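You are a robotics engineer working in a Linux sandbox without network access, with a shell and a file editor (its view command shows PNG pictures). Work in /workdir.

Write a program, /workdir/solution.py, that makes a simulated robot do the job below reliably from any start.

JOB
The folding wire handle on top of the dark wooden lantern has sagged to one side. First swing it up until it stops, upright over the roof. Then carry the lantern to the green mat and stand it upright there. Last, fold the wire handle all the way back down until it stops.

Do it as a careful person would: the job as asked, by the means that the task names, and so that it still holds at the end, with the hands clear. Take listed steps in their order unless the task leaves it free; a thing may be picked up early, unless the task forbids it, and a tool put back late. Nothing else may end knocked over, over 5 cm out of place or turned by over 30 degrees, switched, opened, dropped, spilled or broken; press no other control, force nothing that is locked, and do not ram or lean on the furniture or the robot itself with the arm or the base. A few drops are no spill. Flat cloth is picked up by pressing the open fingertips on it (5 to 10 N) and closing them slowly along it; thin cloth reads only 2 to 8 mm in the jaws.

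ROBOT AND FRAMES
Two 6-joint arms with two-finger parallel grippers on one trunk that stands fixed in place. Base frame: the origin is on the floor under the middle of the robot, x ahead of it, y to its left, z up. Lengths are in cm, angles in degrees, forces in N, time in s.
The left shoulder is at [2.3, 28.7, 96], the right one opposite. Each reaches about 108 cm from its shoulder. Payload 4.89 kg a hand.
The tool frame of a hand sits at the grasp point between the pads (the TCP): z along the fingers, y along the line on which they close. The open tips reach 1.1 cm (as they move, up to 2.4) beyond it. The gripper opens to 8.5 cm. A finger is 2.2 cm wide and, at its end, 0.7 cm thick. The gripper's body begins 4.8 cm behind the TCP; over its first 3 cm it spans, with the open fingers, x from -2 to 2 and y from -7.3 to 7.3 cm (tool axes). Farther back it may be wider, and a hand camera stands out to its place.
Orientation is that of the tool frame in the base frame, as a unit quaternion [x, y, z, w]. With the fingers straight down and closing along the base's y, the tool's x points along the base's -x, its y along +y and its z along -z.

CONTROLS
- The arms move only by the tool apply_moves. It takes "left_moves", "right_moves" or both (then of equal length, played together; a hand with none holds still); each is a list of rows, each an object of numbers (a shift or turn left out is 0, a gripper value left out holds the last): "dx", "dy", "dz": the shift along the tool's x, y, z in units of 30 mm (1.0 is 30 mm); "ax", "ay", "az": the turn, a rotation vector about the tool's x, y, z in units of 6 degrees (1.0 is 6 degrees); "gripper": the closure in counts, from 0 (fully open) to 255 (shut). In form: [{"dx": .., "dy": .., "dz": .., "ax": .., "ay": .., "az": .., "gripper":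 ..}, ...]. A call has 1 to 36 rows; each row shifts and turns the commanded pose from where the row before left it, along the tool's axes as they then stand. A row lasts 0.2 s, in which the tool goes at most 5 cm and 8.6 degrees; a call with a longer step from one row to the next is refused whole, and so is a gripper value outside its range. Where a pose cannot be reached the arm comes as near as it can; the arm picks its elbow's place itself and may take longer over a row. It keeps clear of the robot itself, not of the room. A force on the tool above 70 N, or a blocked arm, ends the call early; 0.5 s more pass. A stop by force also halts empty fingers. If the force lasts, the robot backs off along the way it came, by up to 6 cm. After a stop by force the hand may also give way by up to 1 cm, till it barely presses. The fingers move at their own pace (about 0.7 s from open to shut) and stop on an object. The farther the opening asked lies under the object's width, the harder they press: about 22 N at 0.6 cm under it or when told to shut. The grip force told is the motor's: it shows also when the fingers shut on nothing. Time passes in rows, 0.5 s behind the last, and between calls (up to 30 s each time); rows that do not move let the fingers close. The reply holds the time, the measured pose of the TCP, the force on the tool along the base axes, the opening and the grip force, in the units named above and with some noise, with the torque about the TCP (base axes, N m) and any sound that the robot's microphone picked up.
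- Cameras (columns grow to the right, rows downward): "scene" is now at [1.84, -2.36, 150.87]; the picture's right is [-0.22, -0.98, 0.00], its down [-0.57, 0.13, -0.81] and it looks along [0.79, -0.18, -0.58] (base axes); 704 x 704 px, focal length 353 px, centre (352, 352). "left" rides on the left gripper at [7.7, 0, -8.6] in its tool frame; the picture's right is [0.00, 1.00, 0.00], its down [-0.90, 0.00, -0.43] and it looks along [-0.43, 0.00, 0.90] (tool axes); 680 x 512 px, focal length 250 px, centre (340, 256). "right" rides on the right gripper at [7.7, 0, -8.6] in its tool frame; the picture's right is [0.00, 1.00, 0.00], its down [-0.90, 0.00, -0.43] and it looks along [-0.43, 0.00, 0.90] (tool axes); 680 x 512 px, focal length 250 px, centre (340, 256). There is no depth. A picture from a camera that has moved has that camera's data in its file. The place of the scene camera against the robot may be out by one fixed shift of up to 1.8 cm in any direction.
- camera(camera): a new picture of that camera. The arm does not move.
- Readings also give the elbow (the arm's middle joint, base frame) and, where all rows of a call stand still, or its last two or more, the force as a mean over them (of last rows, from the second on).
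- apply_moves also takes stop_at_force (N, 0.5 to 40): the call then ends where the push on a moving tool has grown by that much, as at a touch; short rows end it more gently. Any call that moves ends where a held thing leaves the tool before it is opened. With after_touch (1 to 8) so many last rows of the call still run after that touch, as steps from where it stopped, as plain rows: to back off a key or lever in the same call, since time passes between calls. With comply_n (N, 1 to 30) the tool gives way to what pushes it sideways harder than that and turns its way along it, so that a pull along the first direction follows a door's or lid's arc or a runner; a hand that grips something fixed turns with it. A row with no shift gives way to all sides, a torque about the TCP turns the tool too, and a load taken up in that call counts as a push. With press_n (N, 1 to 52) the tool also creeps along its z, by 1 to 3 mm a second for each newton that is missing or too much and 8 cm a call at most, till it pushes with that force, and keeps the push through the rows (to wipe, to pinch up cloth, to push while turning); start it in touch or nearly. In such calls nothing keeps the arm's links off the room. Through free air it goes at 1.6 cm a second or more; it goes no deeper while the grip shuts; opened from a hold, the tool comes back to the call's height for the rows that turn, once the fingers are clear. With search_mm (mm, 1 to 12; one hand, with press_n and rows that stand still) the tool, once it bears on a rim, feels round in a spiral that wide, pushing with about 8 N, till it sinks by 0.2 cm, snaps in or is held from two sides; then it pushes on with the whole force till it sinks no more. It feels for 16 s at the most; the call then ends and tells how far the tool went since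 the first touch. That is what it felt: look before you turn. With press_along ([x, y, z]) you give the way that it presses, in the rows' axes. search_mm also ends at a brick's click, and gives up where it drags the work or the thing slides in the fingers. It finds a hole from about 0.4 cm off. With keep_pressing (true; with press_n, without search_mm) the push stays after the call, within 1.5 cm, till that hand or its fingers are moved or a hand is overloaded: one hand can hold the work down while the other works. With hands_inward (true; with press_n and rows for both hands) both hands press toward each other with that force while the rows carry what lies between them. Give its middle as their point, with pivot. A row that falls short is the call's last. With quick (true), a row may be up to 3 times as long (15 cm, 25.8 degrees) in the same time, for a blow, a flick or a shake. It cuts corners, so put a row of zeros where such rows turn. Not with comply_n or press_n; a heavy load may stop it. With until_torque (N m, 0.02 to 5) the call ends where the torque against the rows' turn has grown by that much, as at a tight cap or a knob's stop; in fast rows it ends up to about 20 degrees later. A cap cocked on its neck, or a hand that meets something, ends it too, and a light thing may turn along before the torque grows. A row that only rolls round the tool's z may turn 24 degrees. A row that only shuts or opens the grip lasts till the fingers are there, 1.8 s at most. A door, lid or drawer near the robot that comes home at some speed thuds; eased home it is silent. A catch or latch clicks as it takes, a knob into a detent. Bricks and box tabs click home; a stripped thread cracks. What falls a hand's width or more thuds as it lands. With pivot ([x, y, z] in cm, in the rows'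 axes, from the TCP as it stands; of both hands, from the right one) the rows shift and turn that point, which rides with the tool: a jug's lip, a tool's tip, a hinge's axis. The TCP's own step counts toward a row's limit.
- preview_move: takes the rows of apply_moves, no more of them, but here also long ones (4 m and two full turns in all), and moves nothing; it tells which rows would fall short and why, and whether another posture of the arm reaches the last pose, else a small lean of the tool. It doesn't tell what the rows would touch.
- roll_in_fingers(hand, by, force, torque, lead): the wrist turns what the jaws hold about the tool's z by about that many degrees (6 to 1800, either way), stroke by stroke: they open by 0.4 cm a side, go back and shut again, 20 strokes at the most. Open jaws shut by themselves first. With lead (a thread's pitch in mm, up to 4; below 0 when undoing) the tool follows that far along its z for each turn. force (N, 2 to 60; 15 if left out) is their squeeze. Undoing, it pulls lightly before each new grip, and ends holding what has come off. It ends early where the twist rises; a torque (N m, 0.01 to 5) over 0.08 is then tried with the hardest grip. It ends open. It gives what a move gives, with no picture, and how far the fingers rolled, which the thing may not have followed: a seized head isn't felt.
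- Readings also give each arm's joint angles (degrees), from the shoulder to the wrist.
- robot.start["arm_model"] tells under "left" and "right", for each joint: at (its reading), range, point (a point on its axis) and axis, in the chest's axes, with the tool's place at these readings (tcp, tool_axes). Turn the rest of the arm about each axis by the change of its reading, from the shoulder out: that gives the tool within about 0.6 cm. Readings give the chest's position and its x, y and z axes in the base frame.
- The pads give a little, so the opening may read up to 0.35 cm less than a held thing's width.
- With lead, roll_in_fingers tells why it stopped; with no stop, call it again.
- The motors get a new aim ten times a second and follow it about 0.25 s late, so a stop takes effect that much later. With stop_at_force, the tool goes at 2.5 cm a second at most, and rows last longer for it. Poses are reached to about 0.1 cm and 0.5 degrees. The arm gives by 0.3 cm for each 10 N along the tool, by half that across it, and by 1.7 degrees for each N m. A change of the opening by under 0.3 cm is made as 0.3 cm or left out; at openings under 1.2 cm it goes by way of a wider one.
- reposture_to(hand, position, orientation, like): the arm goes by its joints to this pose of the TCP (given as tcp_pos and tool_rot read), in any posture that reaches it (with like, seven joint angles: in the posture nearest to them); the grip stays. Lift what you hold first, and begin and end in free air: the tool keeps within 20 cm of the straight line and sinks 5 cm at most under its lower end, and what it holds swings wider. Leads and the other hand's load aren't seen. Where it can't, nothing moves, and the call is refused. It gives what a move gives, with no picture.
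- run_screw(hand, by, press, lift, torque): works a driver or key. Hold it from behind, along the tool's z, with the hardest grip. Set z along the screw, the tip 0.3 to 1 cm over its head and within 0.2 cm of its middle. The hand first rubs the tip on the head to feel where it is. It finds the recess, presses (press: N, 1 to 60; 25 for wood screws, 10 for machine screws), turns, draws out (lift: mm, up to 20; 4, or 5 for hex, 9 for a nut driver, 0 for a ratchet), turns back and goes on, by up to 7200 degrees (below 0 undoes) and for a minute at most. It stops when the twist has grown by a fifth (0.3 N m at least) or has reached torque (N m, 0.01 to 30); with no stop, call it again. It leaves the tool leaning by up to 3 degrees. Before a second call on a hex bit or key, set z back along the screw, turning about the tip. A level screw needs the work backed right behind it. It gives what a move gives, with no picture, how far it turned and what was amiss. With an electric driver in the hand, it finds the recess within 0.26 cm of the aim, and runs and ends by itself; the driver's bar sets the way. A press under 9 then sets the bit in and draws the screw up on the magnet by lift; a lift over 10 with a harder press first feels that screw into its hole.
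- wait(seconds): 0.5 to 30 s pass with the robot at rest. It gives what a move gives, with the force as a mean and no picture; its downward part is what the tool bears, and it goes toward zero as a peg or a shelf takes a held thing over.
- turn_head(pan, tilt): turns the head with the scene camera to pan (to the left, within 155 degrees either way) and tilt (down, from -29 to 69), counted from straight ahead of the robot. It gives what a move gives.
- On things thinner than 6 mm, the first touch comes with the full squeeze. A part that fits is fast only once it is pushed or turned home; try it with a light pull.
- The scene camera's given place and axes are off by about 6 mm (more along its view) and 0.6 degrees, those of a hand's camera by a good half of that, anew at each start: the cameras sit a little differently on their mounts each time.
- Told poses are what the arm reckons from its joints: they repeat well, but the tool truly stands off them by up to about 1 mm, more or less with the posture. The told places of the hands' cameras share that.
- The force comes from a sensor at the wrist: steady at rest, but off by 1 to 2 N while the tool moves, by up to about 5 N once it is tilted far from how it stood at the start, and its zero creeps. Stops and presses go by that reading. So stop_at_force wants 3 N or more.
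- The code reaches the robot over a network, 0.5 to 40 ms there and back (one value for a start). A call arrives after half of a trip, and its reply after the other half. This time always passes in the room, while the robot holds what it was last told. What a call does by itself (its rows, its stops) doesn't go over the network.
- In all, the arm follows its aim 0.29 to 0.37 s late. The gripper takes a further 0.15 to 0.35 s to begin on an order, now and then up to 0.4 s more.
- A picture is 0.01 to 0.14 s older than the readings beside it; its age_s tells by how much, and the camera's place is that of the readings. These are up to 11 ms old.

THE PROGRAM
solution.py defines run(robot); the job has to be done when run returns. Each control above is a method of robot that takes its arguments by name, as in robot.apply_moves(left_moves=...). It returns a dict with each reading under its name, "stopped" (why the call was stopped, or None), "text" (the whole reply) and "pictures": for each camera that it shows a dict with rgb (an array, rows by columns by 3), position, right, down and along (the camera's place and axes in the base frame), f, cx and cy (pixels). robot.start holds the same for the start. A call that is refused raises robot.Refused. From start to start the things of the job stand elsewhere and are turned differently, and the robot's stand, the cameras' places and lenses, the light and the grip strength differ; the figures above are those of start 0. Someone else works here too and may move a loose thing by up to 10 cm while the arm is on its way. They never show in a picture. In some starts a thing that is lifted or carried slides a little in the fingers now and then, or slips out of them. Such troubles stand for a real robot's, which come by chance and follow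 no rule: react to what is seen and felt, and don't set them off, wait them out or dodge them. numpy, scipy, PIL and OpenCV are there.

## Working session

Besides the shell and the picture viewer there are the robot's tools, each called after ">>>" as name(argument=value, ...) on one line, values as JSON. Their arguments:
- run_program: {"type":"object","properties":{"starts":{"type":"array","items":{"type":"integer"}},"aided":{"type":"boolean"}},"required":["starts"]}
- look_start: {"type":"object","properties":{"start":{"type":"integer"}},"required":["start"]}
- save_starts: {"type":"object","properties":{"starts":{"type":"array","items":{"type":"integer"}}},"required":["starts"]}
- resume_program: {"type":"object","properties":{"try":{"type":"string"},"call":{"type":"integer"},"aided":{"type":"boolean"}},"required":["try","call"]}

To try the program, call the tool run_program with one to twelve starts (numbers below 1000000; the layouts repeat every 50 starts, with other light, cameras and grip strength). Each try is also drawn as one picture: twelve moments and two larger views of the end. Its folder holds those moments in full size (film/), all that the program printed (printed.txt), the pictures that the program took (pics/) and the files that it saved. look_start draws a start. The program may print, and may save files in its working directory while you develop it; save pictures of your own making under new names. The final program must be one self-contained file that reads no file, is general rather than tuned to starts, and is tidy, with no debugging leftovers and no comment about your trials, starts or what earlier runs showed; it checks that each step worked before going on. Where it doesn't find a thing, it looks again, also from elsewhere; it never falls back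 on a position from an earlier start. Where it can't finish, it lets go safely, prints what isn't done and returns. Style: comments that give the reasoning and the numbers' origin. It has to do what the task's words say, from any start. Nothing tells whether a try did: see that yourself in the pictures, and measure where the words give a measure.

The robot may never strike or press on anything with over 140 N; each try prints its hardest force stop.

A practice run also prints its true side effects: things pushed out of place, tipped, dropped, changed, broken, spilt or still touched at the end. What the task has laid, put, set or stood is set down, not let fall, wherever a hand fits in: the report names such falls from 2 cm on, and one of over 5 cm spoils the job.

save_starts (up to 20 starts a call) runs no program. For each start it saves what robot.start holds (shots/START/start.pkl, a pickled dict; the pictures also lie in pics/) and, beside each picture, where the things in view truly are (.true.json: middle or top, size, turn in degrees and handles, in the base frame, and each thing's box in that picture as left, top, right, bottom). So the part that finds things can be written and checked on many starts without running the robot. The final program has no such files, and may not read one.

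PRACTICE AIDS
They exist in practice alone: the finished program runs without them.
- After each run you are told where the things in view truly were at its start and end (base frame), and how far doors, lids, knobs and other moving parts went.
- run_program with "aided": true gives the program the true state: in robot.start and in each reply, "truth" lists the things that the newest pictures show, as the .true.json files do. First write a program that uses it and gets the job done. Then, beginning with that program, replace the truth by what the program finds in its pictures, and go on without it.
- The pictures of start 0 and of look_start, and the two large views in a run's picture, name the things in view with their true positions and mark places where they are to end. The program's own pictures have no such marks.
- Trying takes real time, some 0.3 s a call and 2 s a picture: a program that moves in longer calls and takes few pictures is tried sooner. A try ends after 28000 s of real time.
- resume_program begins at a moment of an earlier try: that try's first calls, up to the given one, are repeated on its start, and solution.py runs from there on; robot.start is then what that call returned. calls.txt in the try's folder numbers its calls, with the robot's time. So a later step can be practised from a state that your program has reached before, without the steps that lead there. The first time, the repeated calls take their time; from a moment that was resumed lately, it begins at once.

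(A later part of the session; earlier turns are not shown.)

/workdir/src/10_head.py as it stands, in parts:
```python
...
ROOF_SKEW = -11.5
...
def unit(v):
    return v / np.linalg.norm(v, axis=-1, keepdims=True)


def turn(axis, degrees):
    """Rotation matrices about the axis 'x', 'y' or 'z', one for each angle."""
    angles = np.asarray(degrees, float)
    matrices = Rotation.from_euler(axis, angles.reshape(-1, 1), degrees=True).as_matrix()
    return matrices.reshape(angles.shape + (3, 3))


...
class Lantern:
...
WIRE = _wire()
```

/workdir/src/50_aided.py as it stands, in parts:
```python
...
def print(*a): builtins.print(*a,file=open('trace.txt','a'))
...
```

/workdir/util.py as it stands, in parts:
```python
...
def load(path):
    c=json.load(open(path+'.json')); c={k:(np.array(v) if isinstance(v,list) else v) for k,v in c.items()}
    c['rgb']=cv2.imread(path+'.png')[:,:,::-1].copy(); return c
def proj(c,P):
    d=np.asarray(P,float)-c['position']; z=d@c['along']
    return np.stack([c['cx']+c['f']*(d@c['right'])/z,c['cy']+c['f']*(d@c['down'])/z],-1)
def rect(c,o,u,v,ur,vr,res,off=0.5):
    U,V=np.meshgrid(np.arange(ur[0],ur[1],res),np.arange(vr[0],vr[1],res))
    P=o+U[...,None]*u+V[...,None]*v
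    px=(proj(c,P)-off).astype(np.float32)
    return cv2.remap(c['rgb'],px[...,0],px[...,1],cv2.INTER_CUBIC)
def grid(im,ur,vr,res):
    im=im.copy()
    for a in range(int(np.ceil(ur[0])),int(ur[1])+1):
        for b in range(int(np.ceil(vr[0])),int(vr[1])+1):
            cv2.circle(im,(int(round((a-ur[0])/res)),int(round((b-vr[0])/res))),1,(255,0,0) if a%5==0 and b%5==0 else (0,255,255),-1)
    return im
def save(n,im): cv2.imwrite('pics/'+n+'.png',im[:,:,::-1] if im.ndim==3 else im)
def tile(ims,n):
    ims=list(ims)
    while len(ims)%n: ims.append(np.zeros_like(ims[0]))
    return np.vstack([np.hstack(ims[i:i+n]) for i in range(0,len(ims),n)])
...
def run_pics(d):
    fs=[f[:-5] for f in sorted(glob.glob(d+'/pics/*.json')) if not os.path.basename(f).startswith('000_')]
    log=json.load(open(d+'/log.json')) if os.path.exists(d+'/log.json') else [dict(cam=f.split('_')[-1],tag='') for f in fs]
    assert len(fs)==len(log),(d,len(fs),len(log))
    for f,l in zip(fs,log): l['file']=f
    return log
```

>>> run_program(starts=[1,2,4,5,6,7,8,9,10,15,17,18], aided=true)

```text
start 1: the program ran to its end; ended at 112 s after 64 calls; force stops 0; side effects: none; picture: runs/007_start1/film.png
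truly, at the start (base frame, cm): lantern handle middle [79.8, 34.5, 93.4], turned to 88.0 degrees (shut 0.0, open 88.0); wooden lantern middle [81.1, 27.7, 85.6], turned 93.0 degrees; table mat top [80.6, -17.4, 75.6], turned 92.0 degrees
truly, at the end (base frame, cm): lantern handle middle [78.3, -11.8, 94.0], turned to 88.0 degrees (shut 0.0, open 88.0); wooden lantern middle [80.1, -18.6, 86.2], turned 97.0 degrees; table mat top [80.6, -17.4, 75.6], turned 92.0 degrees
truly, parts that move: lantern handle turns from 0 (shut) to 88 (open) degrees: 88 at the start, 0.8 to 88 on the way, 88 at the end; lantern door turns from 0 (shut) to 120 (open) degrees: 19 at the start, 18 to 19 on the way, 18 at the end; lantern hook turns from 0 (shut) to 175 (open) degrees: 160 at the start, 160 to 160 on the way, 160 at the end; mousse jar lid turns from 0 (shut) to 215 (open) degrees: 196.1 at the start, 196.1 to 196.1 on the way, 196.1 at the end; left table drawer slides from 0 (shut) to 320 (open) mm: 0 at the start, 0 to 0 on the way, 0 at the end

start 2: the program ran to its end; ended at 184 s after 102 calls; force stops 0; side effects: candle stub tipped; candle stub was pushed out of place; table mat was pushed out of place; picture: runs/007_start2/film.png
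truly, at the start (base frame, cm): lantern handle middle [79.5, 8.2, 93.4], turned to 88.0 degrees (shut 0.0, open 88.0); wooden lantern middle [81.6, 1.5, 85.6], turned 99.0 degrees; table mat top [79.8, -25.3, 75.6], turned 84.0 degrees
truly, at the end (base frame, cm): lantern handle middle [80.6, -24.6, 94.0], turned to 88.0 degrees (shut 0.0, open 88.0); wooden lantern middle [82.4, -31.4, 86.2], turned 96.0 degrees; table mat top [82.9, -32.4, 75.6], turned 94.0 degrees
truly, parts that move: lantern handle turns from 0 (shut) to 88 (open) degrees: 88 at the start, -88 to 88 on the way, 88 at the end; lantern door turns from 0 (shut) to 120 (open) degrees: 19 at the start, 19 to 42.7 on the way, 42.4 at the end; mousse jar lid turns from 0 (shut) to 215 (open) degrees: 196.1 at the start, 196.1 to 196.1 on the way, 196.1 at the end; lighter trigger slides from 0 (shut) to 9 (open) mm: -0 at the start, -0 to -0 on the way, -0 at the end; left table drawer slides from 0 (shut) to 320 (open) mm: 0 at the start, 0 to 0 on the way, 0 at the end; lantern hook turns from 0 (shut) to 175 (open) degrees: 160 at the start, 160 to 160 on the way, 160 at the end

start 4: the program ran to its end; ended at 113 s after 65 calls; force stops 0; side effects: none; picture: runs/007_start4/film.png
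truly, at the start (base frame, cm): lantern handle middle [93.9, 21.5, 93.4], turned to 88.0 degrees (shut 0.0, open 88.0); wooden lantern middle [91.8, 28.1, 85.6], turned -80.0 degrees; table mat top [83.0, -20.0, 75.6], turned -90.0 degrees
truly, at the end (base frame, cm): lantern handle middle [86.3, -27.7, 94.0], turned to 88.0 degrees (shut 0.0, open 88.0); wooden lantern middle [83.7, -21.2, 86.2], turned -77.0 degrees
truly, parts that move: lantern handle turns from 0 (shut) to 88 (open) degrees: 88 at the start, -8 to 88 on the way, 88 at the end; lantern hook turns from 0 (shut) to 175 (open) degrees: 160 at the start, 160 to 160 on the way, 160 at the end; lantern door turns from 0 (shut) to 120 (open) degrees: 19 at the start, 19 to 20 on the way, 19.9 at the end; mousse jar lid turns from 0 (shut) to 215 (open) degrees: 196.1 at the start, 196.1 to 196.1 on the way, 196.1 at the end; lighter trigger slides from 0 (shut) to 9 (open) mm: -0 at the start, -0 to -0 on the way, -0 at the end; left table drawer slides from 0 (shut) to 320 (open) mm: 0 at the start, 0 to 0 on the way, 0 at the end; clip jar clasp turns from 0 (shut) to 140 (open) degrees: 0 at the start, 0 to 0 on the way, 0 at the end

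start 5: the program ran to its end; ended at 113 s after 64 calls; force stops 0; side effects: none; picture: runs/007_start5/film.png
truly, at the start (base frame, cm): lantern handle middle [74.5, 24.5, 93.4], turned to 88.0 degrees (shut 0.0, open 88.0); wooden lantern middle [76.3, 17.7, 85.6], turned 97.0 degrees; table mat top [74.9, -14.7, 75.6], turned 83.0 degrees
truly, at the end (base frame, cm): lantern handle middle [73.4, -9.1, 94.0], turned to 88.0 degrees (shut 0.0, open 88.0); wooden lantern middle [75.3, -15.8, 86.2], turned 97.0 degrees; table mat top [74.9, -14.7, 75.6], turned 83.0 degrees
truly, parts that move: lantern handle turns from 0 (shut) to 88 (open) degrees: 88 at the start, -1.6 to 88 on the way, 88 at the end; lantern door turns from 0 (shut) to 120 (open) degrees: 19 at the start, 18.9 to 19.3 on the way, 19.3 at the end; lantern hook turns from 0 (shut) to 175 (open) degrees: 160 at the start, 160 to 160 on the way, 160 at the end; mousse jar lid turns from 0 (shut) to 215 (open) degrees: 196.1 at the start, 196.1 to 196.1 on the way, 196.1 at the end; lighter trigger slides from 0 (shut) to 9 (open) mm: -0 at the start, -0 to -0 on the way, -0 at the end; left table drawer slides from 0 (shut) to 320 (open) mm: 0 at the start, 0 to 0 on the way, 0 at the end

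start 6: the program ran to its end; ended at 115 s after 65 calls; force stops 0; side effects: none; picture: runs/007_start6/film.png
truly, at the start (base frame, cm): lantern handle middle [83.2, 11.3, 93.4], turned to 88.0 degrees (shut 0.0, open 88.0); wooden lantern middle [86.9, 17.2, 85.6], turned -130.0 degrees; table mat top [83.0, -25.0, 75.6], turned -90.0 degrees
truly, at the end (base frame, cm): lantern handle middle [80.7, -31.0, 94.0], turned to 88.0 degrees (shut 0.0, open 88.0); wooden lantern middle [84.1, -24.9, 86.2], turned -128.0 degrees; table mat top [83.0, -25.0, 75.6], turned -90.0 degrees
truly, parts that move: lantern handle turns from 0 (shut) to 88 (open) degrees: 88 at the start, -2.8 to 88 on the way, 88 at the end; lantern door turns from 0 (shut) to 120 (open) degrees: 19 at the start, 18.9 to 19.2 on the way, 19.2 at the end; mousse jar lid turns from 0 (shut) to 215 (open) degrees: 196.1 at the start, 196.1 to 196.1 on the way, 196.1 at the end; lantern hook turns from 0 (shut) to 175 (open) degrees: 160 at the start, 160 to 160 on the way, 160 at the end; lighter trigger slides from 0 (shut) to 9 (open) mm: -0 at the start, -0 to -0 on the way, -0 at the end; left table drawer slides from 0 (shut) to 320 (open) mm: 0 at the start, 0 to 0 on the way, 0 at the end; right table drawer slides from 0 (shut) to 320 (open) mm: 0 at the start, 0 to 0 on the way, 0 at the end

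start 7: the program ran to its end; ended at 113 s after 65 calls; force stops 0; side effects: none; picture: runs/007_start7/film.png
truly, at the start (base frame, cm): lantern handle middle [68.2, 18.6, 93.4], turned to 88.0 degrees (shut 0.0, open 88.0); wooden lantern middle [73.1, 23.6, 85.6], turned -143.0 degrees; table mat top [78.0, -15.0, 75.6], turned -90.0 degrees
truly, at the end (base frame, cm): lantern handle middle [73.2, -20.2, 94.0], turned to 88.0 degrees (shut 0.0, open 88.0); wooden lantern middle [78.1, -15.2, 86.2], turned -142.0 degrees; table mat top [78.0, -15.0, 75.6], turned -90.0 degrees
truly, parts that move: lantern handle turns from 0 (shut) to 88 (open) degrees: 88 at the start, -3.5 to 88 on the way, 88 at the end; lantern door turns from 0 (shut) to 120 (open) degrees: 19 at the start, 18.8 to 19.2 on the way, 19.2 at the end; mousse jar lid turns from 0 (shut) to 215 (open) degrees: 196.1 at the start, 196.1 to 196.1 on the way, 196.1 at the end; lantern hook turns from 0 (shut) to 175 (open) degrees: 160 at the start, 160 to 160 on the way, 160 at the end; left table drawer slides from 0 (shut) to 320 (open) mm: 0 at the start, 0 to 0 on the way, 0 at the end

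start 8: the program ran to its end; ended at 114 s after 65 calls; force stops 0; side effects: none; picture: runs/007_start8/film.png
truly, at the start (base frame, cm): lantern handle middle [85.5, 33.9, 93.4], turned to 88.0 degrees (shut 0.0, open 88.0); wooden lantern middle [80.9, 28.6, 85.6], turned 41.0 degrees; table mat top [83.0, -15.0, 75.6], turned -90.0 degrees
truly, at the end (base frame, cm): lantern handle middle [87.7, -9.1, 94.0], turned to 88.0 degrees (shut 0.0, open 88.0); wooden lantern middle [83.6, -14.9, 86.2], turned 47.0 degrees; table mat top [83.0, -15.0, 75.6], turned -90.0 degrees
truly, parts that move: lantern handle turns from 0 (shut) to 88 (open) degrees: 88 at the start, -2.8 to 88 on the way, 88 at the end; lantern door turns from 0 (shut) to 120 (open) degrees: 19 at the start, 19 to 20.2 on the way, 20.2 at the end; lantern hook turns from 0 (shut) to 175 (open) degrees: 160 at the start, 160 to 160 on the way, 160 at the end; mousse jar lid turns from 0 (shut) to 215 (open) degrees: 196.1 at the start, 196.1 to 196.1 on the way, 196.1 at the end; left table drawer slides from 0 (shut) to 320 (open) mm: 0 at the start, 0 to 0 on the way, 0 at the end; lighter trigger slides from 0 (shut) to 9 (open) mm: -0 at the start, -0 to -0 on the way, -0 at the end

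start 9: the program ran to its end; ended at 182 s after 99 calls; force stops 0; side effects: none; picture: runs/007_start9/film.png
truly, at the start (base frame, cm): lantern handle middle [83.2, 7.2, 93.4], turned to 88.0 degrees (shut 0.0, open 88.0); wooden lantern middle [77.9, 11.7, 85.6], turned -49.0 degrees; table mat top [78.0, -20.0, 75.6], turned -90.0 degrees; lantern hook middle [68.4, 15.8, 85.4], turned to 160.0 degrees (shut 0.0, open 175.0); lantern door middle [73.9, 16.5, 84.2], turned to 19.0 degrees (shut 0.0, open 120.0)
truly, at the end (base frame, cm): lantern handle middle [85.9, -25.5, 94.0], turned to 88.0 degrees (shut 0.0, open 88.0); wooden lantern middle [80.8, -20.6, 86.2], turned -52.0 degrees; table mat top [78.0, -20.0, 75.6], turned -90.0 degrees
truly, parts that move: lantern handle turns from 0 (shut) to 88 (open) degrees: 88 at the start, -7.1 to 88 on the way, 88 at the end; lantern hook turns from 0 (shut) to 175 (open) degrees: 160 at the start, 160 to 160 on the way, 160 at the end; lantern door turns from 0 (shut) to 120 (open) degrees: 19 at the start, 17 to 19 on the way, 17.7 at the end; lighter trigger slides from 0 (shut) to 9 (open) mm: -0 at the start, -0 to -0 on the way, -0 at the end; left table drawer slides from 0 (shut) to 320 (open) mm: 0 at the start, 0 to 0 on the way, 0 at the end; mousse jar lid turns from 0 (shut) to 215 (open) degrees: 196.1 at the start, 196.1 to 196.1 on the way, 196.1 at the end; clip jar clasp turns from 0 (shut) to 140 (open) degrees: 0 at the start, 0 to 0 on the way, 0 at the end

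start 10: the program ran to its end; ended at 165 s after 90 calls; force stops 0; side effects: none; picture: runs/007_start10/film.png
truly, at the start (base frame, cm): lantern handle middle [78.9, 21.9, 93.4], turned to 88.0 degrees (shut 0.0, open 88.0); wooden lantern middle [72.0, 23.2, 85.6], turned -19.0 degrees; table mat top [75.9, -10.0, 75.6], turned -87.0 degrees
truly, at the end (base frame, cm): lantern handle middle [84.2, -11.9, 94.0], turned to 88.0 degrees (shut 0.0, open 88.0); wooden lantern middle [77.4, -10.2, 86.2], turned -22.0 degrees; table mat top [75.9, -10.0, 75.6], turned -87.0 degrees
truly, parts that move: lantern handle turns from 0 (shut) to 88 (open) degrees: 88 at the start, -20.6 to 88 on the way, 88 at the end; lantern door turns from 0 (shut) to 120 (open) degrees: 19 at the start, 18.4 to 19.2 on the way, 18.6 at the end; lantern hook turns from 0 (shut) to 175 (open) degrees: 160 at the start, 160 to 160 on the way, 160 at the end; lighter trigger slides from 0 (shut) to 9 (open) mm: -0 at the start, -0 to -0 on the way, -0 at the end; mousse jar lid turns from 0 (shut) to 215 (open) degrees: 196.1 at the start, 196.1 to 196.1 on the way, 196.1 at the end; left table drawer slides from 0 (shut) to 320 (open) mm: 0 at the start, 0 to 0 on the way, 0 at the end

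start 15: the program ran to its end; ended at 115 s after 64 calls; force stops 0; side effects: none; picture: runs/007_start15/film.png
truly, at the start (base frame, cm): lantern handle middle [70.7, 19.3, 93.4], turned to 88.0 degrees (shut 0.0, open 88.0); wooden lantern middle [77.4, 21.4, 85.6], turned -171.0 degrees; table mat top [78.0, -25.0, 75.6], turned -90.0 degrees
truly, at the end (base frame, cm): lantern handle middle [72.3, -27.1, 94.0], turned to 88.0 degrees (shut 0.0, open 88.0); wooden lantern middle [78.7, -24.1, 86.2], turned -163.0 degrees; table mat top [78.0, -25.0, 75.6], turned -90.0 degrees
truly, parts that move: lantern handle turns from 0 (shut) to 88 (open) degrees: 88 at the start, -3.2 to 88 on the way, 88 at the end; lantern door turns from 0 (shut) to 120 (open) degrees: 19 at the start, 18.8 to 19.7 on the way, 19.7 at the end; mousse jar lid turns from 0 (shut) to 215 (open) degrees: 196.1 at the start, 196.1 to 196.1 on the way, 196.1 at the end; lantern hook turns from 0 (shut) to 175 (open) degrees: 160 at the start, 160 to 160 on the way, 160 at the end; left table drawer slides from 0 (shut) to 320 (open) mm: 0 at the start, 0 to 0 on the way, 0 at the end

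start 17: the program ran to its end; ended at 120 s after 67 calls; force stops 0; side effects: none; picture: runs/007_start17/film.png
truly, at the start (base frame, cm): lantern handle middle [90.3, 30.5, 93.4], turned to 88.0 degrees (shut 0.0, open 88.0); wooden lantern middle [85.0, 25.9, 85.6], turned 33.0 degrees; table mat top [80.2, -11.6, 75.6], turned 87.0 degrees
truly, at the end (base frame, cm): lantern handle middle [85.5, -5.8, 94.0], turned to 88.0 degrees (shut 0.0, open 88.0); wooden lantern middle [80.7, -10.9, 86.2], turned 38.0 degrees; table mat top [80.2, -11.6, 75.6], turned 87.0 degrees
truly, parts that move: lantern handle turns from 0 (shut) to 88 (open) degrees: 88 at the start, -1.4 to 88 on the way, 88 at the end; lantern hook turns from 0 (shut) to 175 (open) degrees: 160 at the start, 160 to 160 on the way, 160 at the end; lantern door turns from 0 (shut) to 120 (open) degrees: 19 at the start, 18.8 to 19.4 on the way, 19.2 at the end; mousse jar lid turns from 0 (shut) to 215 (open) degrees: 196.1 at the start, 196.1 to 196.1 on the way, 196.1 at the end; left table drawer slides from 0 (shut) to 320 (open) mm: 0 at the start, 0 to 0 on the way, 0 at the end; lighter trigger slides from 0 (shut) to 9 (open) mm: -0 at the start, -0 to -0 on the way, -0 at the end; clip jar clasp turns from 0 (shut) to 140 (open) degrees: 0 at the start, 0 to 0 on the way, 0 at the end

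start 18: the program ran to its end; ended at 126 s after 67 calls; force stops 0; side effects: none; picture: runs/007_start18/film.png
truly, at the start (base frame, cm): lantern handle middle [88.8, 5.3, 93.4], turned to 88.0 degrees (shut 0.0, open 88.0); wooden lantern middle [84.8, 11.1, 85.6], turned -63.0 degrees; table mat top [83.0, -15.0, 75.6], turned -90.0 degrees
truly, at the end (base frame, cm): lantern handle middle [87.4, -22.5, 94.0], turned to 88.0 degrees (shut 0.0, open 88.0); wooden lantern middle [83.8, -16.5, 86.2], turned -67.0 degrees; table mat top [83.0, -15.0, 75.6], turned -90.0 degrees
truly, parts that move: lantern handle turns from 0 (shut) to 88 (open) degrees: 88 at the start, -6.8 to 88 on the way, 88 at the end; lantern hook turns from 0 (shut) to 175 (open) degrees: 160 at the start, 160 to 160 on the way, 160 at the end; lantern door turns from 0 (shut) to 120 (open) degrees: 19 at the start, 17.4 to 19 on the way, 18.2 at the end; lighter trigger slides from 0 (shut) to 9 (open) mm: -0 at the start, -0 to -0 on the way, -0 at the end; left table drawer slides from 0 (shut) to 320 (open) mm: 0 at the start, 0 to 0 on the way, 0 at the end; clip jar clasp turns from 0 (shut) to 140 (open) degrees: 0 at the start, 0 to 0 on the way, 0 at the end; mousse jar lid turns from 0 (shut) to 215 (open) degrees: 196.1 at the start, 196.1 to 196.1 on the way, 196.1 at the end
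```

```bash
cd /workdir; grep -n -E "MOVED|LOST" runs/007*/trace.txt | cut -c1-300; grep -h False runs/007*/trace.txt | grep -v "down False" | cut -c1-250
```

```text
runs/007_start10/trace.txt:23:LOST time: 55.4
55 carry False left stopped in row 9 (left hand): the held thing left the tool; the commanded pose is now the measured one F [ 0.26 -0.84  1.47] w 0.0 | -13.0 [75.6, 22.4, 93.1] 0 -20.0 [75.9, -10.0, 75.6]
```

```bash
cd /workdir; f() { grep -E "^[0-9]+ |SWING|CARRY" runs/007_start$1/trace.txt | grep -v -E "look|hover|back" | sed -e 's/np.float64//g' -e 's/stopped in row \([0-9]*\) ([a-z ]*): \(.\{25\}\).* F/STOP \1 \2 F/' -e 's/ None//g' | cut -c1-150; }; f 2 | head -34; echo; f 9 | sed -n 9,24p; echo; f 10 | sed -n 9,18p
```

```text
SWING ('right', (10.0), (-25.0), (-15.0), (0.0), (0.43))
24 at True right F [-0.38  0.13  0.21] w 3.04 | 88.0 [82.0, 1.6, 93.1] 0 99.0 [79.8, -25.3, 75.6]
26 shut right F [ 0.26 -0.11  0.54] w 0.52 | 87.8 [80.4, 0.9, 93.1] 0 91.0 [79.8, -25.3, 75.6]
29 part True 0.00 right F [-1.65  0.81 -0.23] w 0.52 | 69.0 [80.4, 0.9, 93.1] 0 91.0 [79.8, -25.3, 75.6]
31 part True 0.00 right F [-2.4   1.03  1.5 ] w 0.48 | 51.1 [80.6, 0.9, 93.2] 0 90.0 [79.8, -25.3, 75.6]
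33 part True 0.03 right F [-2.37  0.24  1.09] w 0.44 | 34.2 [81.1, 0.9, 93.3] 2 91.0
35 part True 0.01 right F [-2.6  -0.26  1.62] w 0.4 | 16.8 [81.7, 0.8, 93.4] 2 93.0
38 part True -0.00 right F [-2.84 -0.22  3.83] w 0.4 | 3.2 [82.0, 0.7, 93.4] 3 94.0
40 open right F [-0.95  0.03  1.08] w 3.0 | 2.7 [81.2, 0.7, 93.1] 0 95.0
CARRY ('right', (-10.0), (-15.0), (0.0), (0.21)) [ 79.8 -25.3  93.7]
66 at True right F [-0.37 -0.45  0.48] w 3.04 | 2.7 [81.2, 0.7, 93.1] 0 95.0
68 shut right F [-0.39 -1.06  0.81] w 0.36 | 2.9 [81.2, 0.7, 93.1] 0 95.0
71 carry True right F [-0.59  0.06 -5.22] w 0.36 | -3.0 [80.8, 1.7, 93.2] 0 96.0
72 carry True right F [-0.3  0.3 -5.8] w 0.36 | -2.1 [79.5, 0.3, 93.6] 1 96.0
77 carry True right F [-0.16  1.13 -2.37] w 0.36 | 4.5 [79.6, -20.2, 94.6] 27 94.0
79 down False right STOP 7 the force on the tool cha F [-1.2  0.9 -2.2] w 0.4 | -8.6 [79.3, -18.8, 94.4] 22 93.0
81 rest right F [0.43 0.33 1.41] w 0.4 | -9.1 [79.2, -18.7, 94.4] 22 93.0
84 open right F [-0.51 -0.14  0.38] w 3.0 | -88.0 [79.0, -10.7, 93.1] 0 94.0
SWING ('right', (-25.0), (25.0), (-5.0), (0.0), (0.28))
98 at True right F [-0.72 -0.46  0.31] w 3.04 | -88.0 [79.0, -10.7, 93.1] 0 94.0
100 shut right F [0.25 0.74 1.51] w 0.6 | -87.9 [79.0, -10.9, 93.2] 0 95.0
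102 part True 0.00 right F [-0.02  0.15  0.59] w 0.56 | -69.7 [78.8, -11.1, 93.1] 0 96.0
104 part True -0.04 right F [-0.65 -1.09  1.17] w 0.52 | -51.3 [78.8, -11.1, 93.1] 0 96.0
106 part True -0.05 right F [-1.77 -1.62  2.71] w 0.52 | -32.0 [78.9, -11.1, 93.2] 0 96.0
109 part True -0.02 right F [-1.61 -0.48  1.82] w 0.48 | -13.4 [79.0, -11.1, 93.2] 0 96.0
111 part True -0.04 right F [-0.25  0.21 -1.87] w 0.44 | 0.8 [79.0, -11.1, 93.1] 0 95.0
113 open right F [ 0.47 -0.06 -0.41] w 3.0 | 0.9 [79.0, -11.1, 93.1] 0 95.0
CARRY ('right', (0.0), (-10.0), (0.0), (0.08)) [ 82.9 -32.4  93.7]
128 at True right F [-0.3  -0.01  0.64] w 3.04 | 0.9 [79.0, -11.1, 93.1] 0 95.0
130 shut right F [-0.39 -0.12  0.73] w 0.32 | 0.8 [79.0, -11.1, 93.1] 0 95.0
132 carry True right F [-0.17 -0.19 -5.98] w 0.32 | 3.3 [79.0, -11.2, 95.6] 3 96.0
134 carry True right F [-0.2  -0.44 -6.01] w 0.32 | 3.3 [79.0, -11.3, 95.6] 3 96.0
138 carry True right F [-0.44  0.09 -5.76] w 0.32 | 2.4 [83.0, -32.4, 95.7] 2 96.0
141 down False right STOP 13 the force on the tool cha F [-0.5 -0.3 -4.5] w 0.32 | -2.7 [82.8, -31.9, 93.8] 0 96.0

38 open right F [ 0.98  1.18 -0.91] w 3.0 | -5.7 [79.2, 10.6, 93.1] 0 -48.0 [78.0, -20.0, 75.6]
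CARRY ('right', (-10.0), (20.0), (180.0), (0.4)) [ 78.  -20.   93.7]
63 at True right F [ 0.07  1.13 -0.17] w 2.96 | -5.7 [79.2, 10.6, 93.1] 0 -48.0
66 shut right F [-0.2   1.33  0.09] w 0.33 | -5.4 [79.2, 10.6, 93.2] 0 -48.0
68 carry True right F [-0.78  1.12 -6.16] w 0.33 | -4.0 [80.1, 10.0, 95.7] 1 -48.0
70 carry True right F [-0.56  1.71 -6.52] w 0.33 | -4.0 [78.9, 8.7, 95.8] 1 -48.0
75 carry True right F [ 0.11  1.24 -5.86] w 0.33 | -3.1 [79.1, -20.5, 95.2] 2 -48.0
78 down False right STOP 11 the force on the tool cha F [-0.1  0.6 -5.2] w 0.33 | -7.0 [79.4, -20.8, 93.8] 0 -48.0
80 rest right F [-0.93  0.28 -1.44] w 0.33 | -7.1 [79.4, -20.8, 93.8] 0 -48.0
82 open right F [-0.4   0.77 -0.93] w 3.0 | -6.9 [79.4, -20.9, 93.7] 0 -48.0
SWING ('right', (-30.0), (5.0), (10.0), (180.0), (0.54))
96 at True right F [1.36 1.19 1.74] w 3.03 | -6.9 [79.4, -20.9, 93.7] 0 -48.0
99 shut right F [1.23 1.79 1.62] w 0.44 | -4.7 [79.5, -20.9, 93.8] 0 -49.0
101 part True 0.00 right F [0.68 3.16 0.59] w 0.48 | 12.6 [79.8, -21.1, 93.8] 0 -51.0
103 part True -0.14 right F [-0.11  3.18  0.52] w 0.55 | 31.1 [79.9, -21.0, 93.7] 0 -51.0
106 part True -0.30 right F [ 1.82 -0.01  3.24] w 0.59 | 50.3 [79.9, -21.0, 93.7] 0 -51.0

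35 open left F [ 0.65 -0.94  0.03] w 2.99 | -1.1 [72.2, 22.7, 93.1] 0 -17.0 [75.9, -10.0, 75.6]
CARRY ('left', (-20.0), (0.0), (0.0), (0.53)) [ 75.9 -10.   93.7]
51 at True left F [ 0.22 -0.84  0.89] w 2.99 | -1.1 [72.2, 22.7, 93.1] 0 -17.0
53 shut left F [-0.31 -1.06  0.97] w 0.4 | -1.2 [72.2, 22.7, 93.2] 0 -17.0
55 carry False left STOP 9 the held thing left the t F [ 0.26 -0.84  1.47] w 0.0 | -13.0 [75.6, 22.4, 93.1] 0 -20.0 [75.9, -10.0, 75.6]
58 open left F [-0.11 -0.05  2.24] w 2.99 | -19.8 [75.6, 22.4, 93.1] 0 -20.0 [75.9, -10.0, 75.6]
SWING ('left', (-5.0), (5.0), (0.0), (180.0), (0.34))
75 at True left F [ 0.26 -0.15  0.61] w 2.99 | -19.8 [75.6, 22.4, 93.1] 0 -20.0 [75.9, -10.0, 75.6]
77 shut left F [ 0.68 -0.24  0.86] w 0.4 | -20.6 [75.6, 22.4, 93.1] 0 -20.0 [75.9, -10.0, 75.6]
79 part True 0.00 left F [-0.35  0.84  3.53] w 0.36 | -10.1 [75.5, 22.4, 93.1] 0 -20.0 [75.9, -10.0, 75.6]
```

View /workdir/runs/007_start2/film.png

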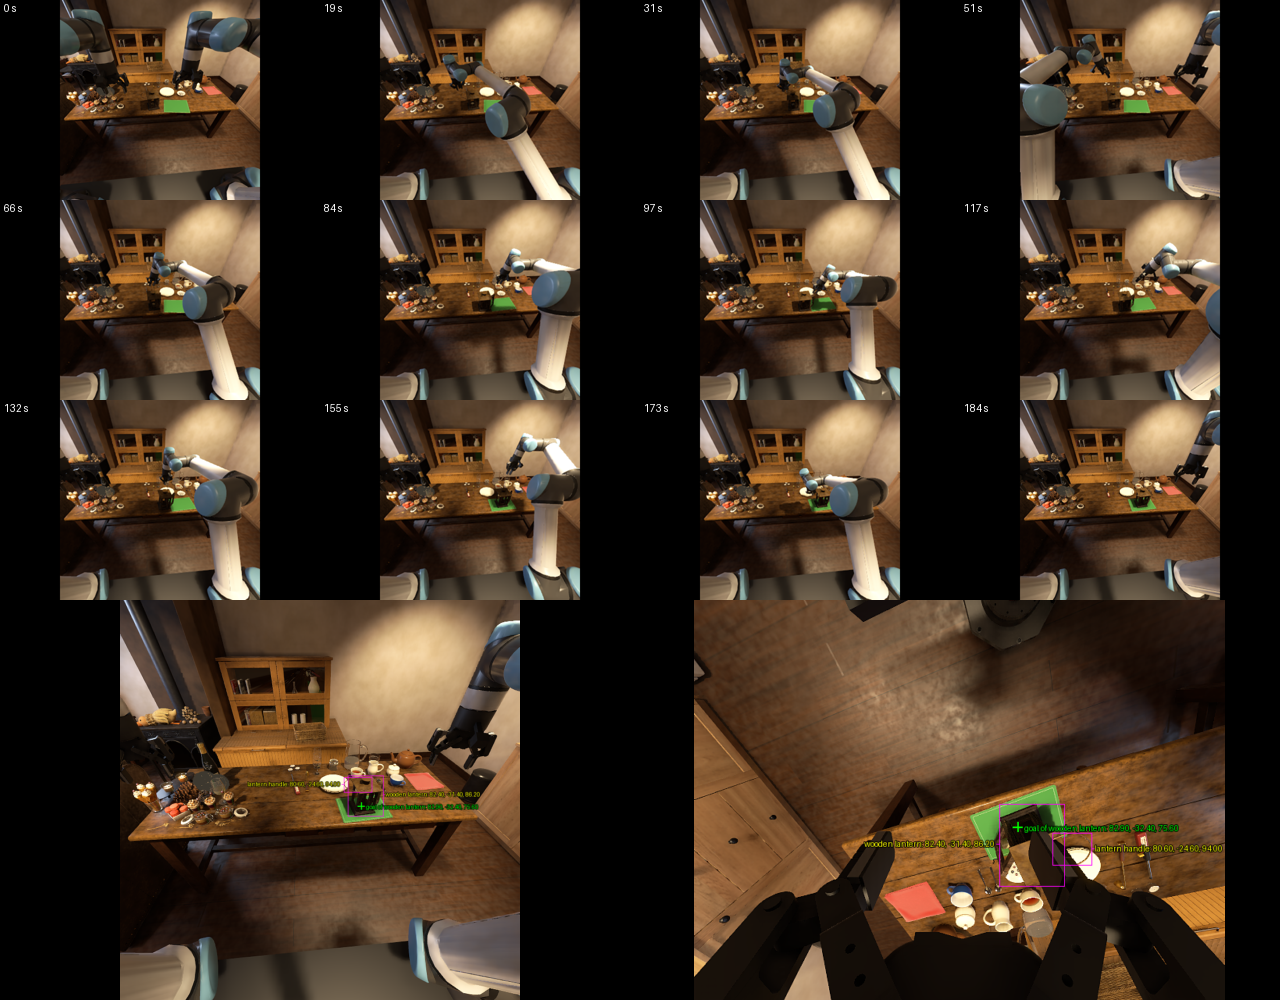

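```bash
cd /workdir; cat >> util.py <<'E'
def Rz(a): a=np.radians(a); return np.array([[np.cos(a),-np.sin(a),0],[np.sin(a),np.cos(a),0],[0,0,1]])
def true_pose(l):
    h=l['truth']['lantern handle']; a=h['axis']
    return np.array(h['pivot']), np.degrees(np.arctan2(a[1],a[0]))-90, h['now']
def all_pics(pat='runs/00[67]*'):
    return [dict(l,run=d) for d in sorted(glob.glob(pat)) for l in run_pics(d)]
E
cat > avg.py <<'E'
from util import *
P=[l for l in all_pics() if l['tag'] in('look','hover') and 'lantern handle' in l['fresh']]
d=[];c=[]
for l in P:
    o,yaw,th=true_pose(l); w=l['truth']['wooden lantern']
    d.append((w['yaw']-yaw+180)%360-180); c.append((np.array(w['centre'])-o)@Rz(w['yaw']))
print(len(P),np.mean(d),np.mean(c,0))
acc={}
def add(k,c,o,u,v,ur,vr):
    im=rect(c,o,u,v,ur,vr,0.05).astype(np.float32); g=cv2.GaussianBlur(np.log(im.mean(2)+10),(0,0),1.5)
    m=np.hypot(cv2.Sobel(g,-1,1,0),cv2.Sobel(g,-1,0,1)); m=m/(m+0.3)
    acc.setdefault(k,[0,0,0]); acc[k][0]+=im; acc[k][1]+=m; acc[k][2]+=1
Z=np.array([0,0,1.])
for l in P:
    c=load(l['file']); o,yaw,th=true_pose(l); H=Rz(yaw); B=Rz(yaw-11.5); cam=(c['position']-o)@B
    add('0eave',c,o-1.1*Z,B[:,0],B[:,1],(-12,12),(-12,12))
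    add('1cap',c,o+3*Z,B[:,0],B[:,1],(-12,12),(-12,12))
    if l['tag']=='look':
        add('2base',c,o-18.1*Z,B[:,0],B[:,1],(-12,12),(-12,12))
        t=np.radians(th); w=H[:,0]*np.sin(t)+Z*np.cos(t)
        if abs(np.cross(w,H[:,1])@(c['position']-o))>12: add('3wire',c,o,w,H[:,1],(-6,18),(-12,12))
ims=[]
for k in sorted(acc):
    m=acc[k][1]/acc[k][2]; m=(m-m.min())/(m.max()-m.min()); im=np.repeat((m*255).astype(np.uint8)[...,None],3,2)
    ims.append(grid(im,(-6,18) if 'wire' in k else (-12,12),(-12,12),.05))
save('a',tile(ims,2))
E
python3 avg.py
```

```text
197 -11.316632053860918 [ 3.10379849e-03  3.99400282e-01 -7.50000000e+00]
```

View /workdir/pics/a.png

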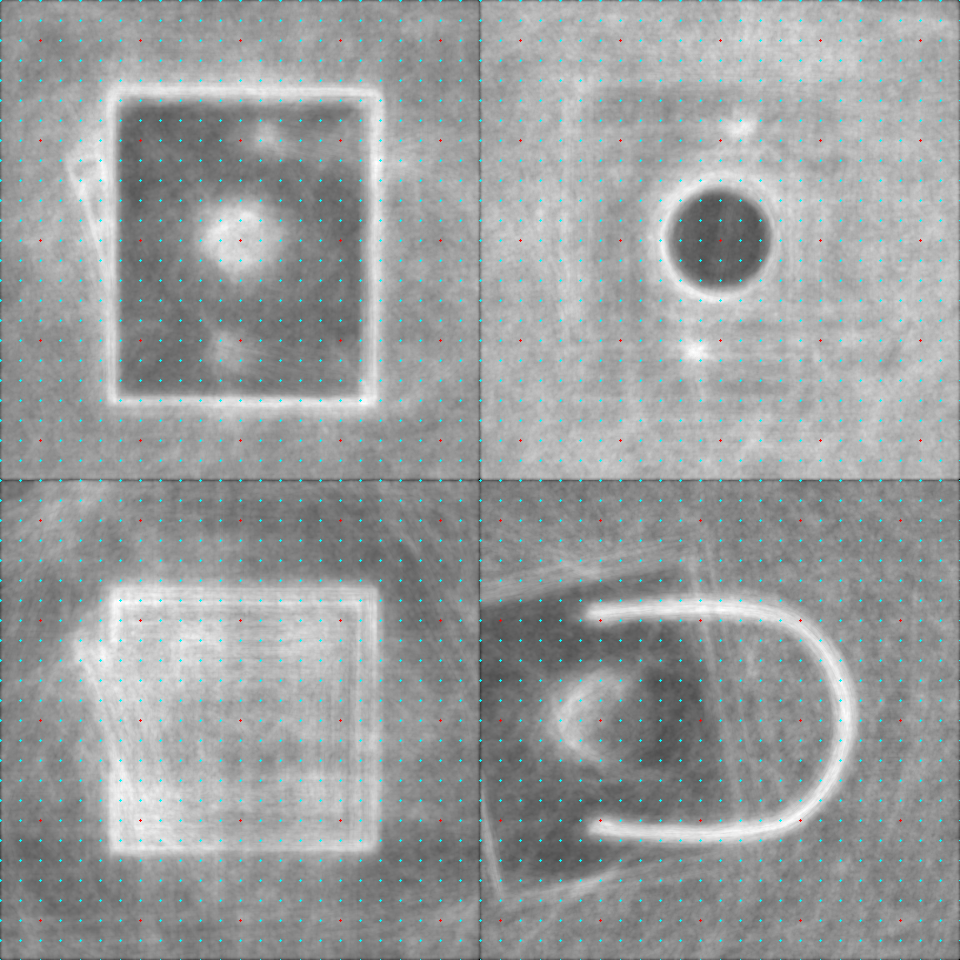

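```bash
cd /workdir; cat > src/20_see.py <<'E'


# ---------------------------------------------------------------------------- seeing

def box_edges(low, high, spacing=1.0):
    """Points along a box's 12 edges, with the edge's direction and its two faces' normals."""
    low, high, eye = np.array(low, float), np.array(high, float), np.eye(3)
    rows = []
    for a in range(3):
        b, c = (a + 1) % 3, (a + 2) % 3
        count = int((high[a] - low[a]) / spacing)
        for sb, sc in ((-1, -1), (-1, 1), (1, -1), (1, 1)):
            for k in range(count):
                corner = eye[a] * ((2 * k + 1) / count - 1) + sb * eye[b] + sc * eye[c]
                rows.append(((low + high + corner * (high - low)) / 2, eye[a], sb * eye[b], sc * eye[c]))
    return np.array(rows)


BOXES = np.array([[(-6.45, -7.3, -1.25), (6.5, 8.0, -1.0)],
                  [(-4.9, -4.9, -16.8), (4.9, 4.9, -1.25)],
                  [(-6.45, -6.45, -18.1), (6.45, 6.45, -16.8)]])
CAP = np.array([0, -0.1, 3.0, 2.8])


def build():
    global BOX_EDGES, RIM, RIM_DIRECTION
    BOX_EDGES = np.concatenate([box_edges(*box) for box in BOXES])
    ring = turn('z', np.arange(0, 360, 15))
    RIM, RIM_DIRECTION = CAP[:3] + CAP[3] * ring[..., 0], ring[..., 1]
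build()


def outline(lantern, eye):
    """The body's outline as seen from eye: points and directions in the base frame."""
    axes = turn('z', lantern.yaw + ROOF_SKEW)
    eye = (eye - lantern.hinge) @ axes
    points, directions, one, other = BOX_EDGES.transpose(1, 0, 2)
    sight = eye - points
    keep = (sight * one).sum(1) * (sight * other).sum(1) < 0
    points, directions, sight = points[keep], directions[keep], sight[keep]
    crossings = (BOXES[:, :, None] - points) / np.where(abs(sight) < 1e-6, 1e-6, sight)
    enter, leave = crossings.min(1).max(-1), crossings.max(1).min(-1)
    keep = ~(leave > np.maximum(enter, 0) + 1e-4).any(0)
    return (np.vstack([points[keep], RIM]) @ axes.T + lantern.hinge,
            np.vstack([directions[keep], RIM_DIRECTION]) @ axes.T)


def wire_line(lantern, eye=None):
    points = WIRE @ (lantern.axes @ turn('y', lantern.angle)).T + lantern.hinge
    return points, unit(np.gradient(points, axis=0))


class View:
    """A picture with its camera, and its edges as a field of doubled angles."""

    def __init__(self, picture, hand=None):
        self.rgb, self.eye, self.f = picture['rgb'], np.array(picture['position'], float), picture['f']
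        self.axes = np.array([picture['right'], picture['down'], picture['along']], float).T
        self.centre = np.array([picture['cx'], picture['cy']]) - 0.5
        self.clear = np.ones(self.rgb.shape[:2], np.float32)
        if hand is not None:
            cv2.fillConvexPoly(self.clear, cv2.convexHull(self.pixels(hand).astype(np.int32)), 0)
        light = cv2.GaussianBlur(np.log(self.rgb.astype(np.float32) + 15), (0, 0), 0.7)
        gx, gy = cv2.Sobel(light, -1, 1, 0, scale=1 / 8), cv2.Sobel(light, -1, 0, 1, scale=1 / 8)
        xx, yy, xy = (gx * gx).mean(2), (gy * gy).mean(2), (gx * gy).mean(2)
        scale = np.sqrt(xx + yy + 1e-9) * (np.sqrt(cv2.GaussianBlur(xx + yy, (0, 0), 2.5)) + 0.02)
        self.edges = np.dstack([xx - yy, 2 * xy]) * (self.clear / scale)[..., None]
        self.blurred = {}

    def pixels(self, points):
        local = (points - self.eye) @ self.axes
        return (self.centre + self.f * local[..., :2] / np.maximum(local[..., 2:], 1)).astype(np.float32)

    def sample(self, image, points):
        return cv2.remap(image, self.pixels(points), None, cv2.INTER_LINEAR)

    def match(self, points, directions, shifts, slack):
        blur = max(1.0, round(2 * slack * self.f / np.linalg.norm(points.mean(0) - self.eye)) / 2)
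        if blur not in self.blurred:
            self.blurred[blur] = cv2.GaussianBlur(self.edges, (0, 0), blur) * np.float32(np.hypot(blur, 1.2) / 1.56)
        du, dv = (self.pixels(points + 0.1 * directions) - self.pixels(points)).T
        length = np.hypot(du, dv) + 1e-6
        wanted = np.stack([dv * dv - du * du, -2 * du * dv], -1) / length[:, None]
        seen = max(self.sample(self.clear, points[None])[0] @ length, 0.5 * length.sum())
        field = self.sample(self.blurred[blur], points + shifts[:, None])
        return field.reshape(len(shifts), -1) @ wanted.ravel() / seen


def grid(*axes):
    return np.stack(np.meshgrid(*axes, indexing='ij'), -1).reshape(-1, len(axes))


def fit(views, lantern, shifts, slack, parts=(outline,)):
    return np.mean([view.match(*part(lantern, view.eye), shifts, slack) for view in views for part in parts], 0)


def polish(views, lantern, parts=(outline,), free_height=False):
    for step in (0.4, 0.2, 0.1, 0.05):
        steps = step * np.arange(-2, 3)
        shifts = grid(steps, steps, steps if free_height else [0])
        for _ in range(4):
            turned = [replace(lantern, yaw=lantern.yaw + 6 * step * k) for k in (0, -1, 1)]
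            scores = np.array([fit(views, t, shifts, step, parts) for t in turned])
            k, i = np.unravel_index(scores.argmax(), scores.shape)
            lantern = replace(turned[k], hinge=lantern.hinge + shifts[i])
            if k == 0 and not shifts[i].any():
                break
    return scores.max(), lantern
E
cat > dev.py <<'E'
import util, numpy as np, cv2, json, time, sys, glob
from util import load, true_pose, all_pics, run_pics, save, tile
from dataclasses import replace
import core as C
np.set_printoptions(precision=2,suppress=True,linewidth=160)
cv2.setNumThreads(1)
def hand_pts(pos,rot,w):
    return np.array(pos)+np.array([(x,s*y,z) for s in(-1,1) for x,y,z in ((1.5,w/2+1.1,2.6),(2.2,w/2+4,-3),(2.2,8,-6),(-2,8,-8))])@np.array(rot).T
def view(l):
    return C.View(load(l['file']),hand_pts(*l['arms'][l['cam']]) if l['cam']!='scene' else None)
def truth(l): return C.Lantern(*true_pose(l))
def draw(v,L,scale=2,size=150):
    im=(255*(v.rgb/255.)**.65).astype(np.uint8); im[v.clear==0,2]=150
    im=cv2.resize(im,None,fx=scale,fy=scale,interpolation=cv2.INTER_CUBIC)
    for part,col in ((C.outline,(0,255,255)),(C.wire_line,(255,0,255))):
        for p in (v.pixels(part(L,v.eye)[0])+.5)*scale-.5: cv2.circle(im,(int(p[0]*8),int(p[1]*8)),8,col,-1,cv2.LINE_AA,3)
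    c=v.pixels(L.hinge-2*C.UP)*scale
    return cv2.getRectSubPix(im,(int(2*size*scale),int(2*size*scale)),(float(c[0]),float(c[1])))
E
cat src/10_head.py src/20_see.py src/30_arm.py > core.py
cat > t1.py <<'E'
from dev import *
import pickle
P=[l for l in all_pics() if l['tag'] in('look','hover') and 'lantern handle' in l['fresh']]
ims=[];out=[]
t=time.time()
for i,l in enumerate(P):
    v=view(l); T=truth(l); s,L=C.polish([v],T,free_height=True)
    out.append((l,L,s))
    if i%17==0: ims.append(draw(v,L,1.5,125))
print(time.time()-t)
pickle.dump(out,open('fits.pkl','wb'))
E=np.array([[s,*(L.hinge-truth(l).hinge),L.yaw-truth(l).yaw] for l,L,s in out]); print(E.mean(0),E.std(0),E.min(0),E.max(0))
save('a',tile(ims,4))
E
python3 t1.py
```

```text
10.320948600769043
[0.6  0.04 0.06 0.09 0.19] [0.08 0.35 0.38 0.48 0.42] [ 0.41 -0.8  -0.75 -2.1  -1.2 ] [0.8  0.8  2.45 1.3  1.2 ]
```

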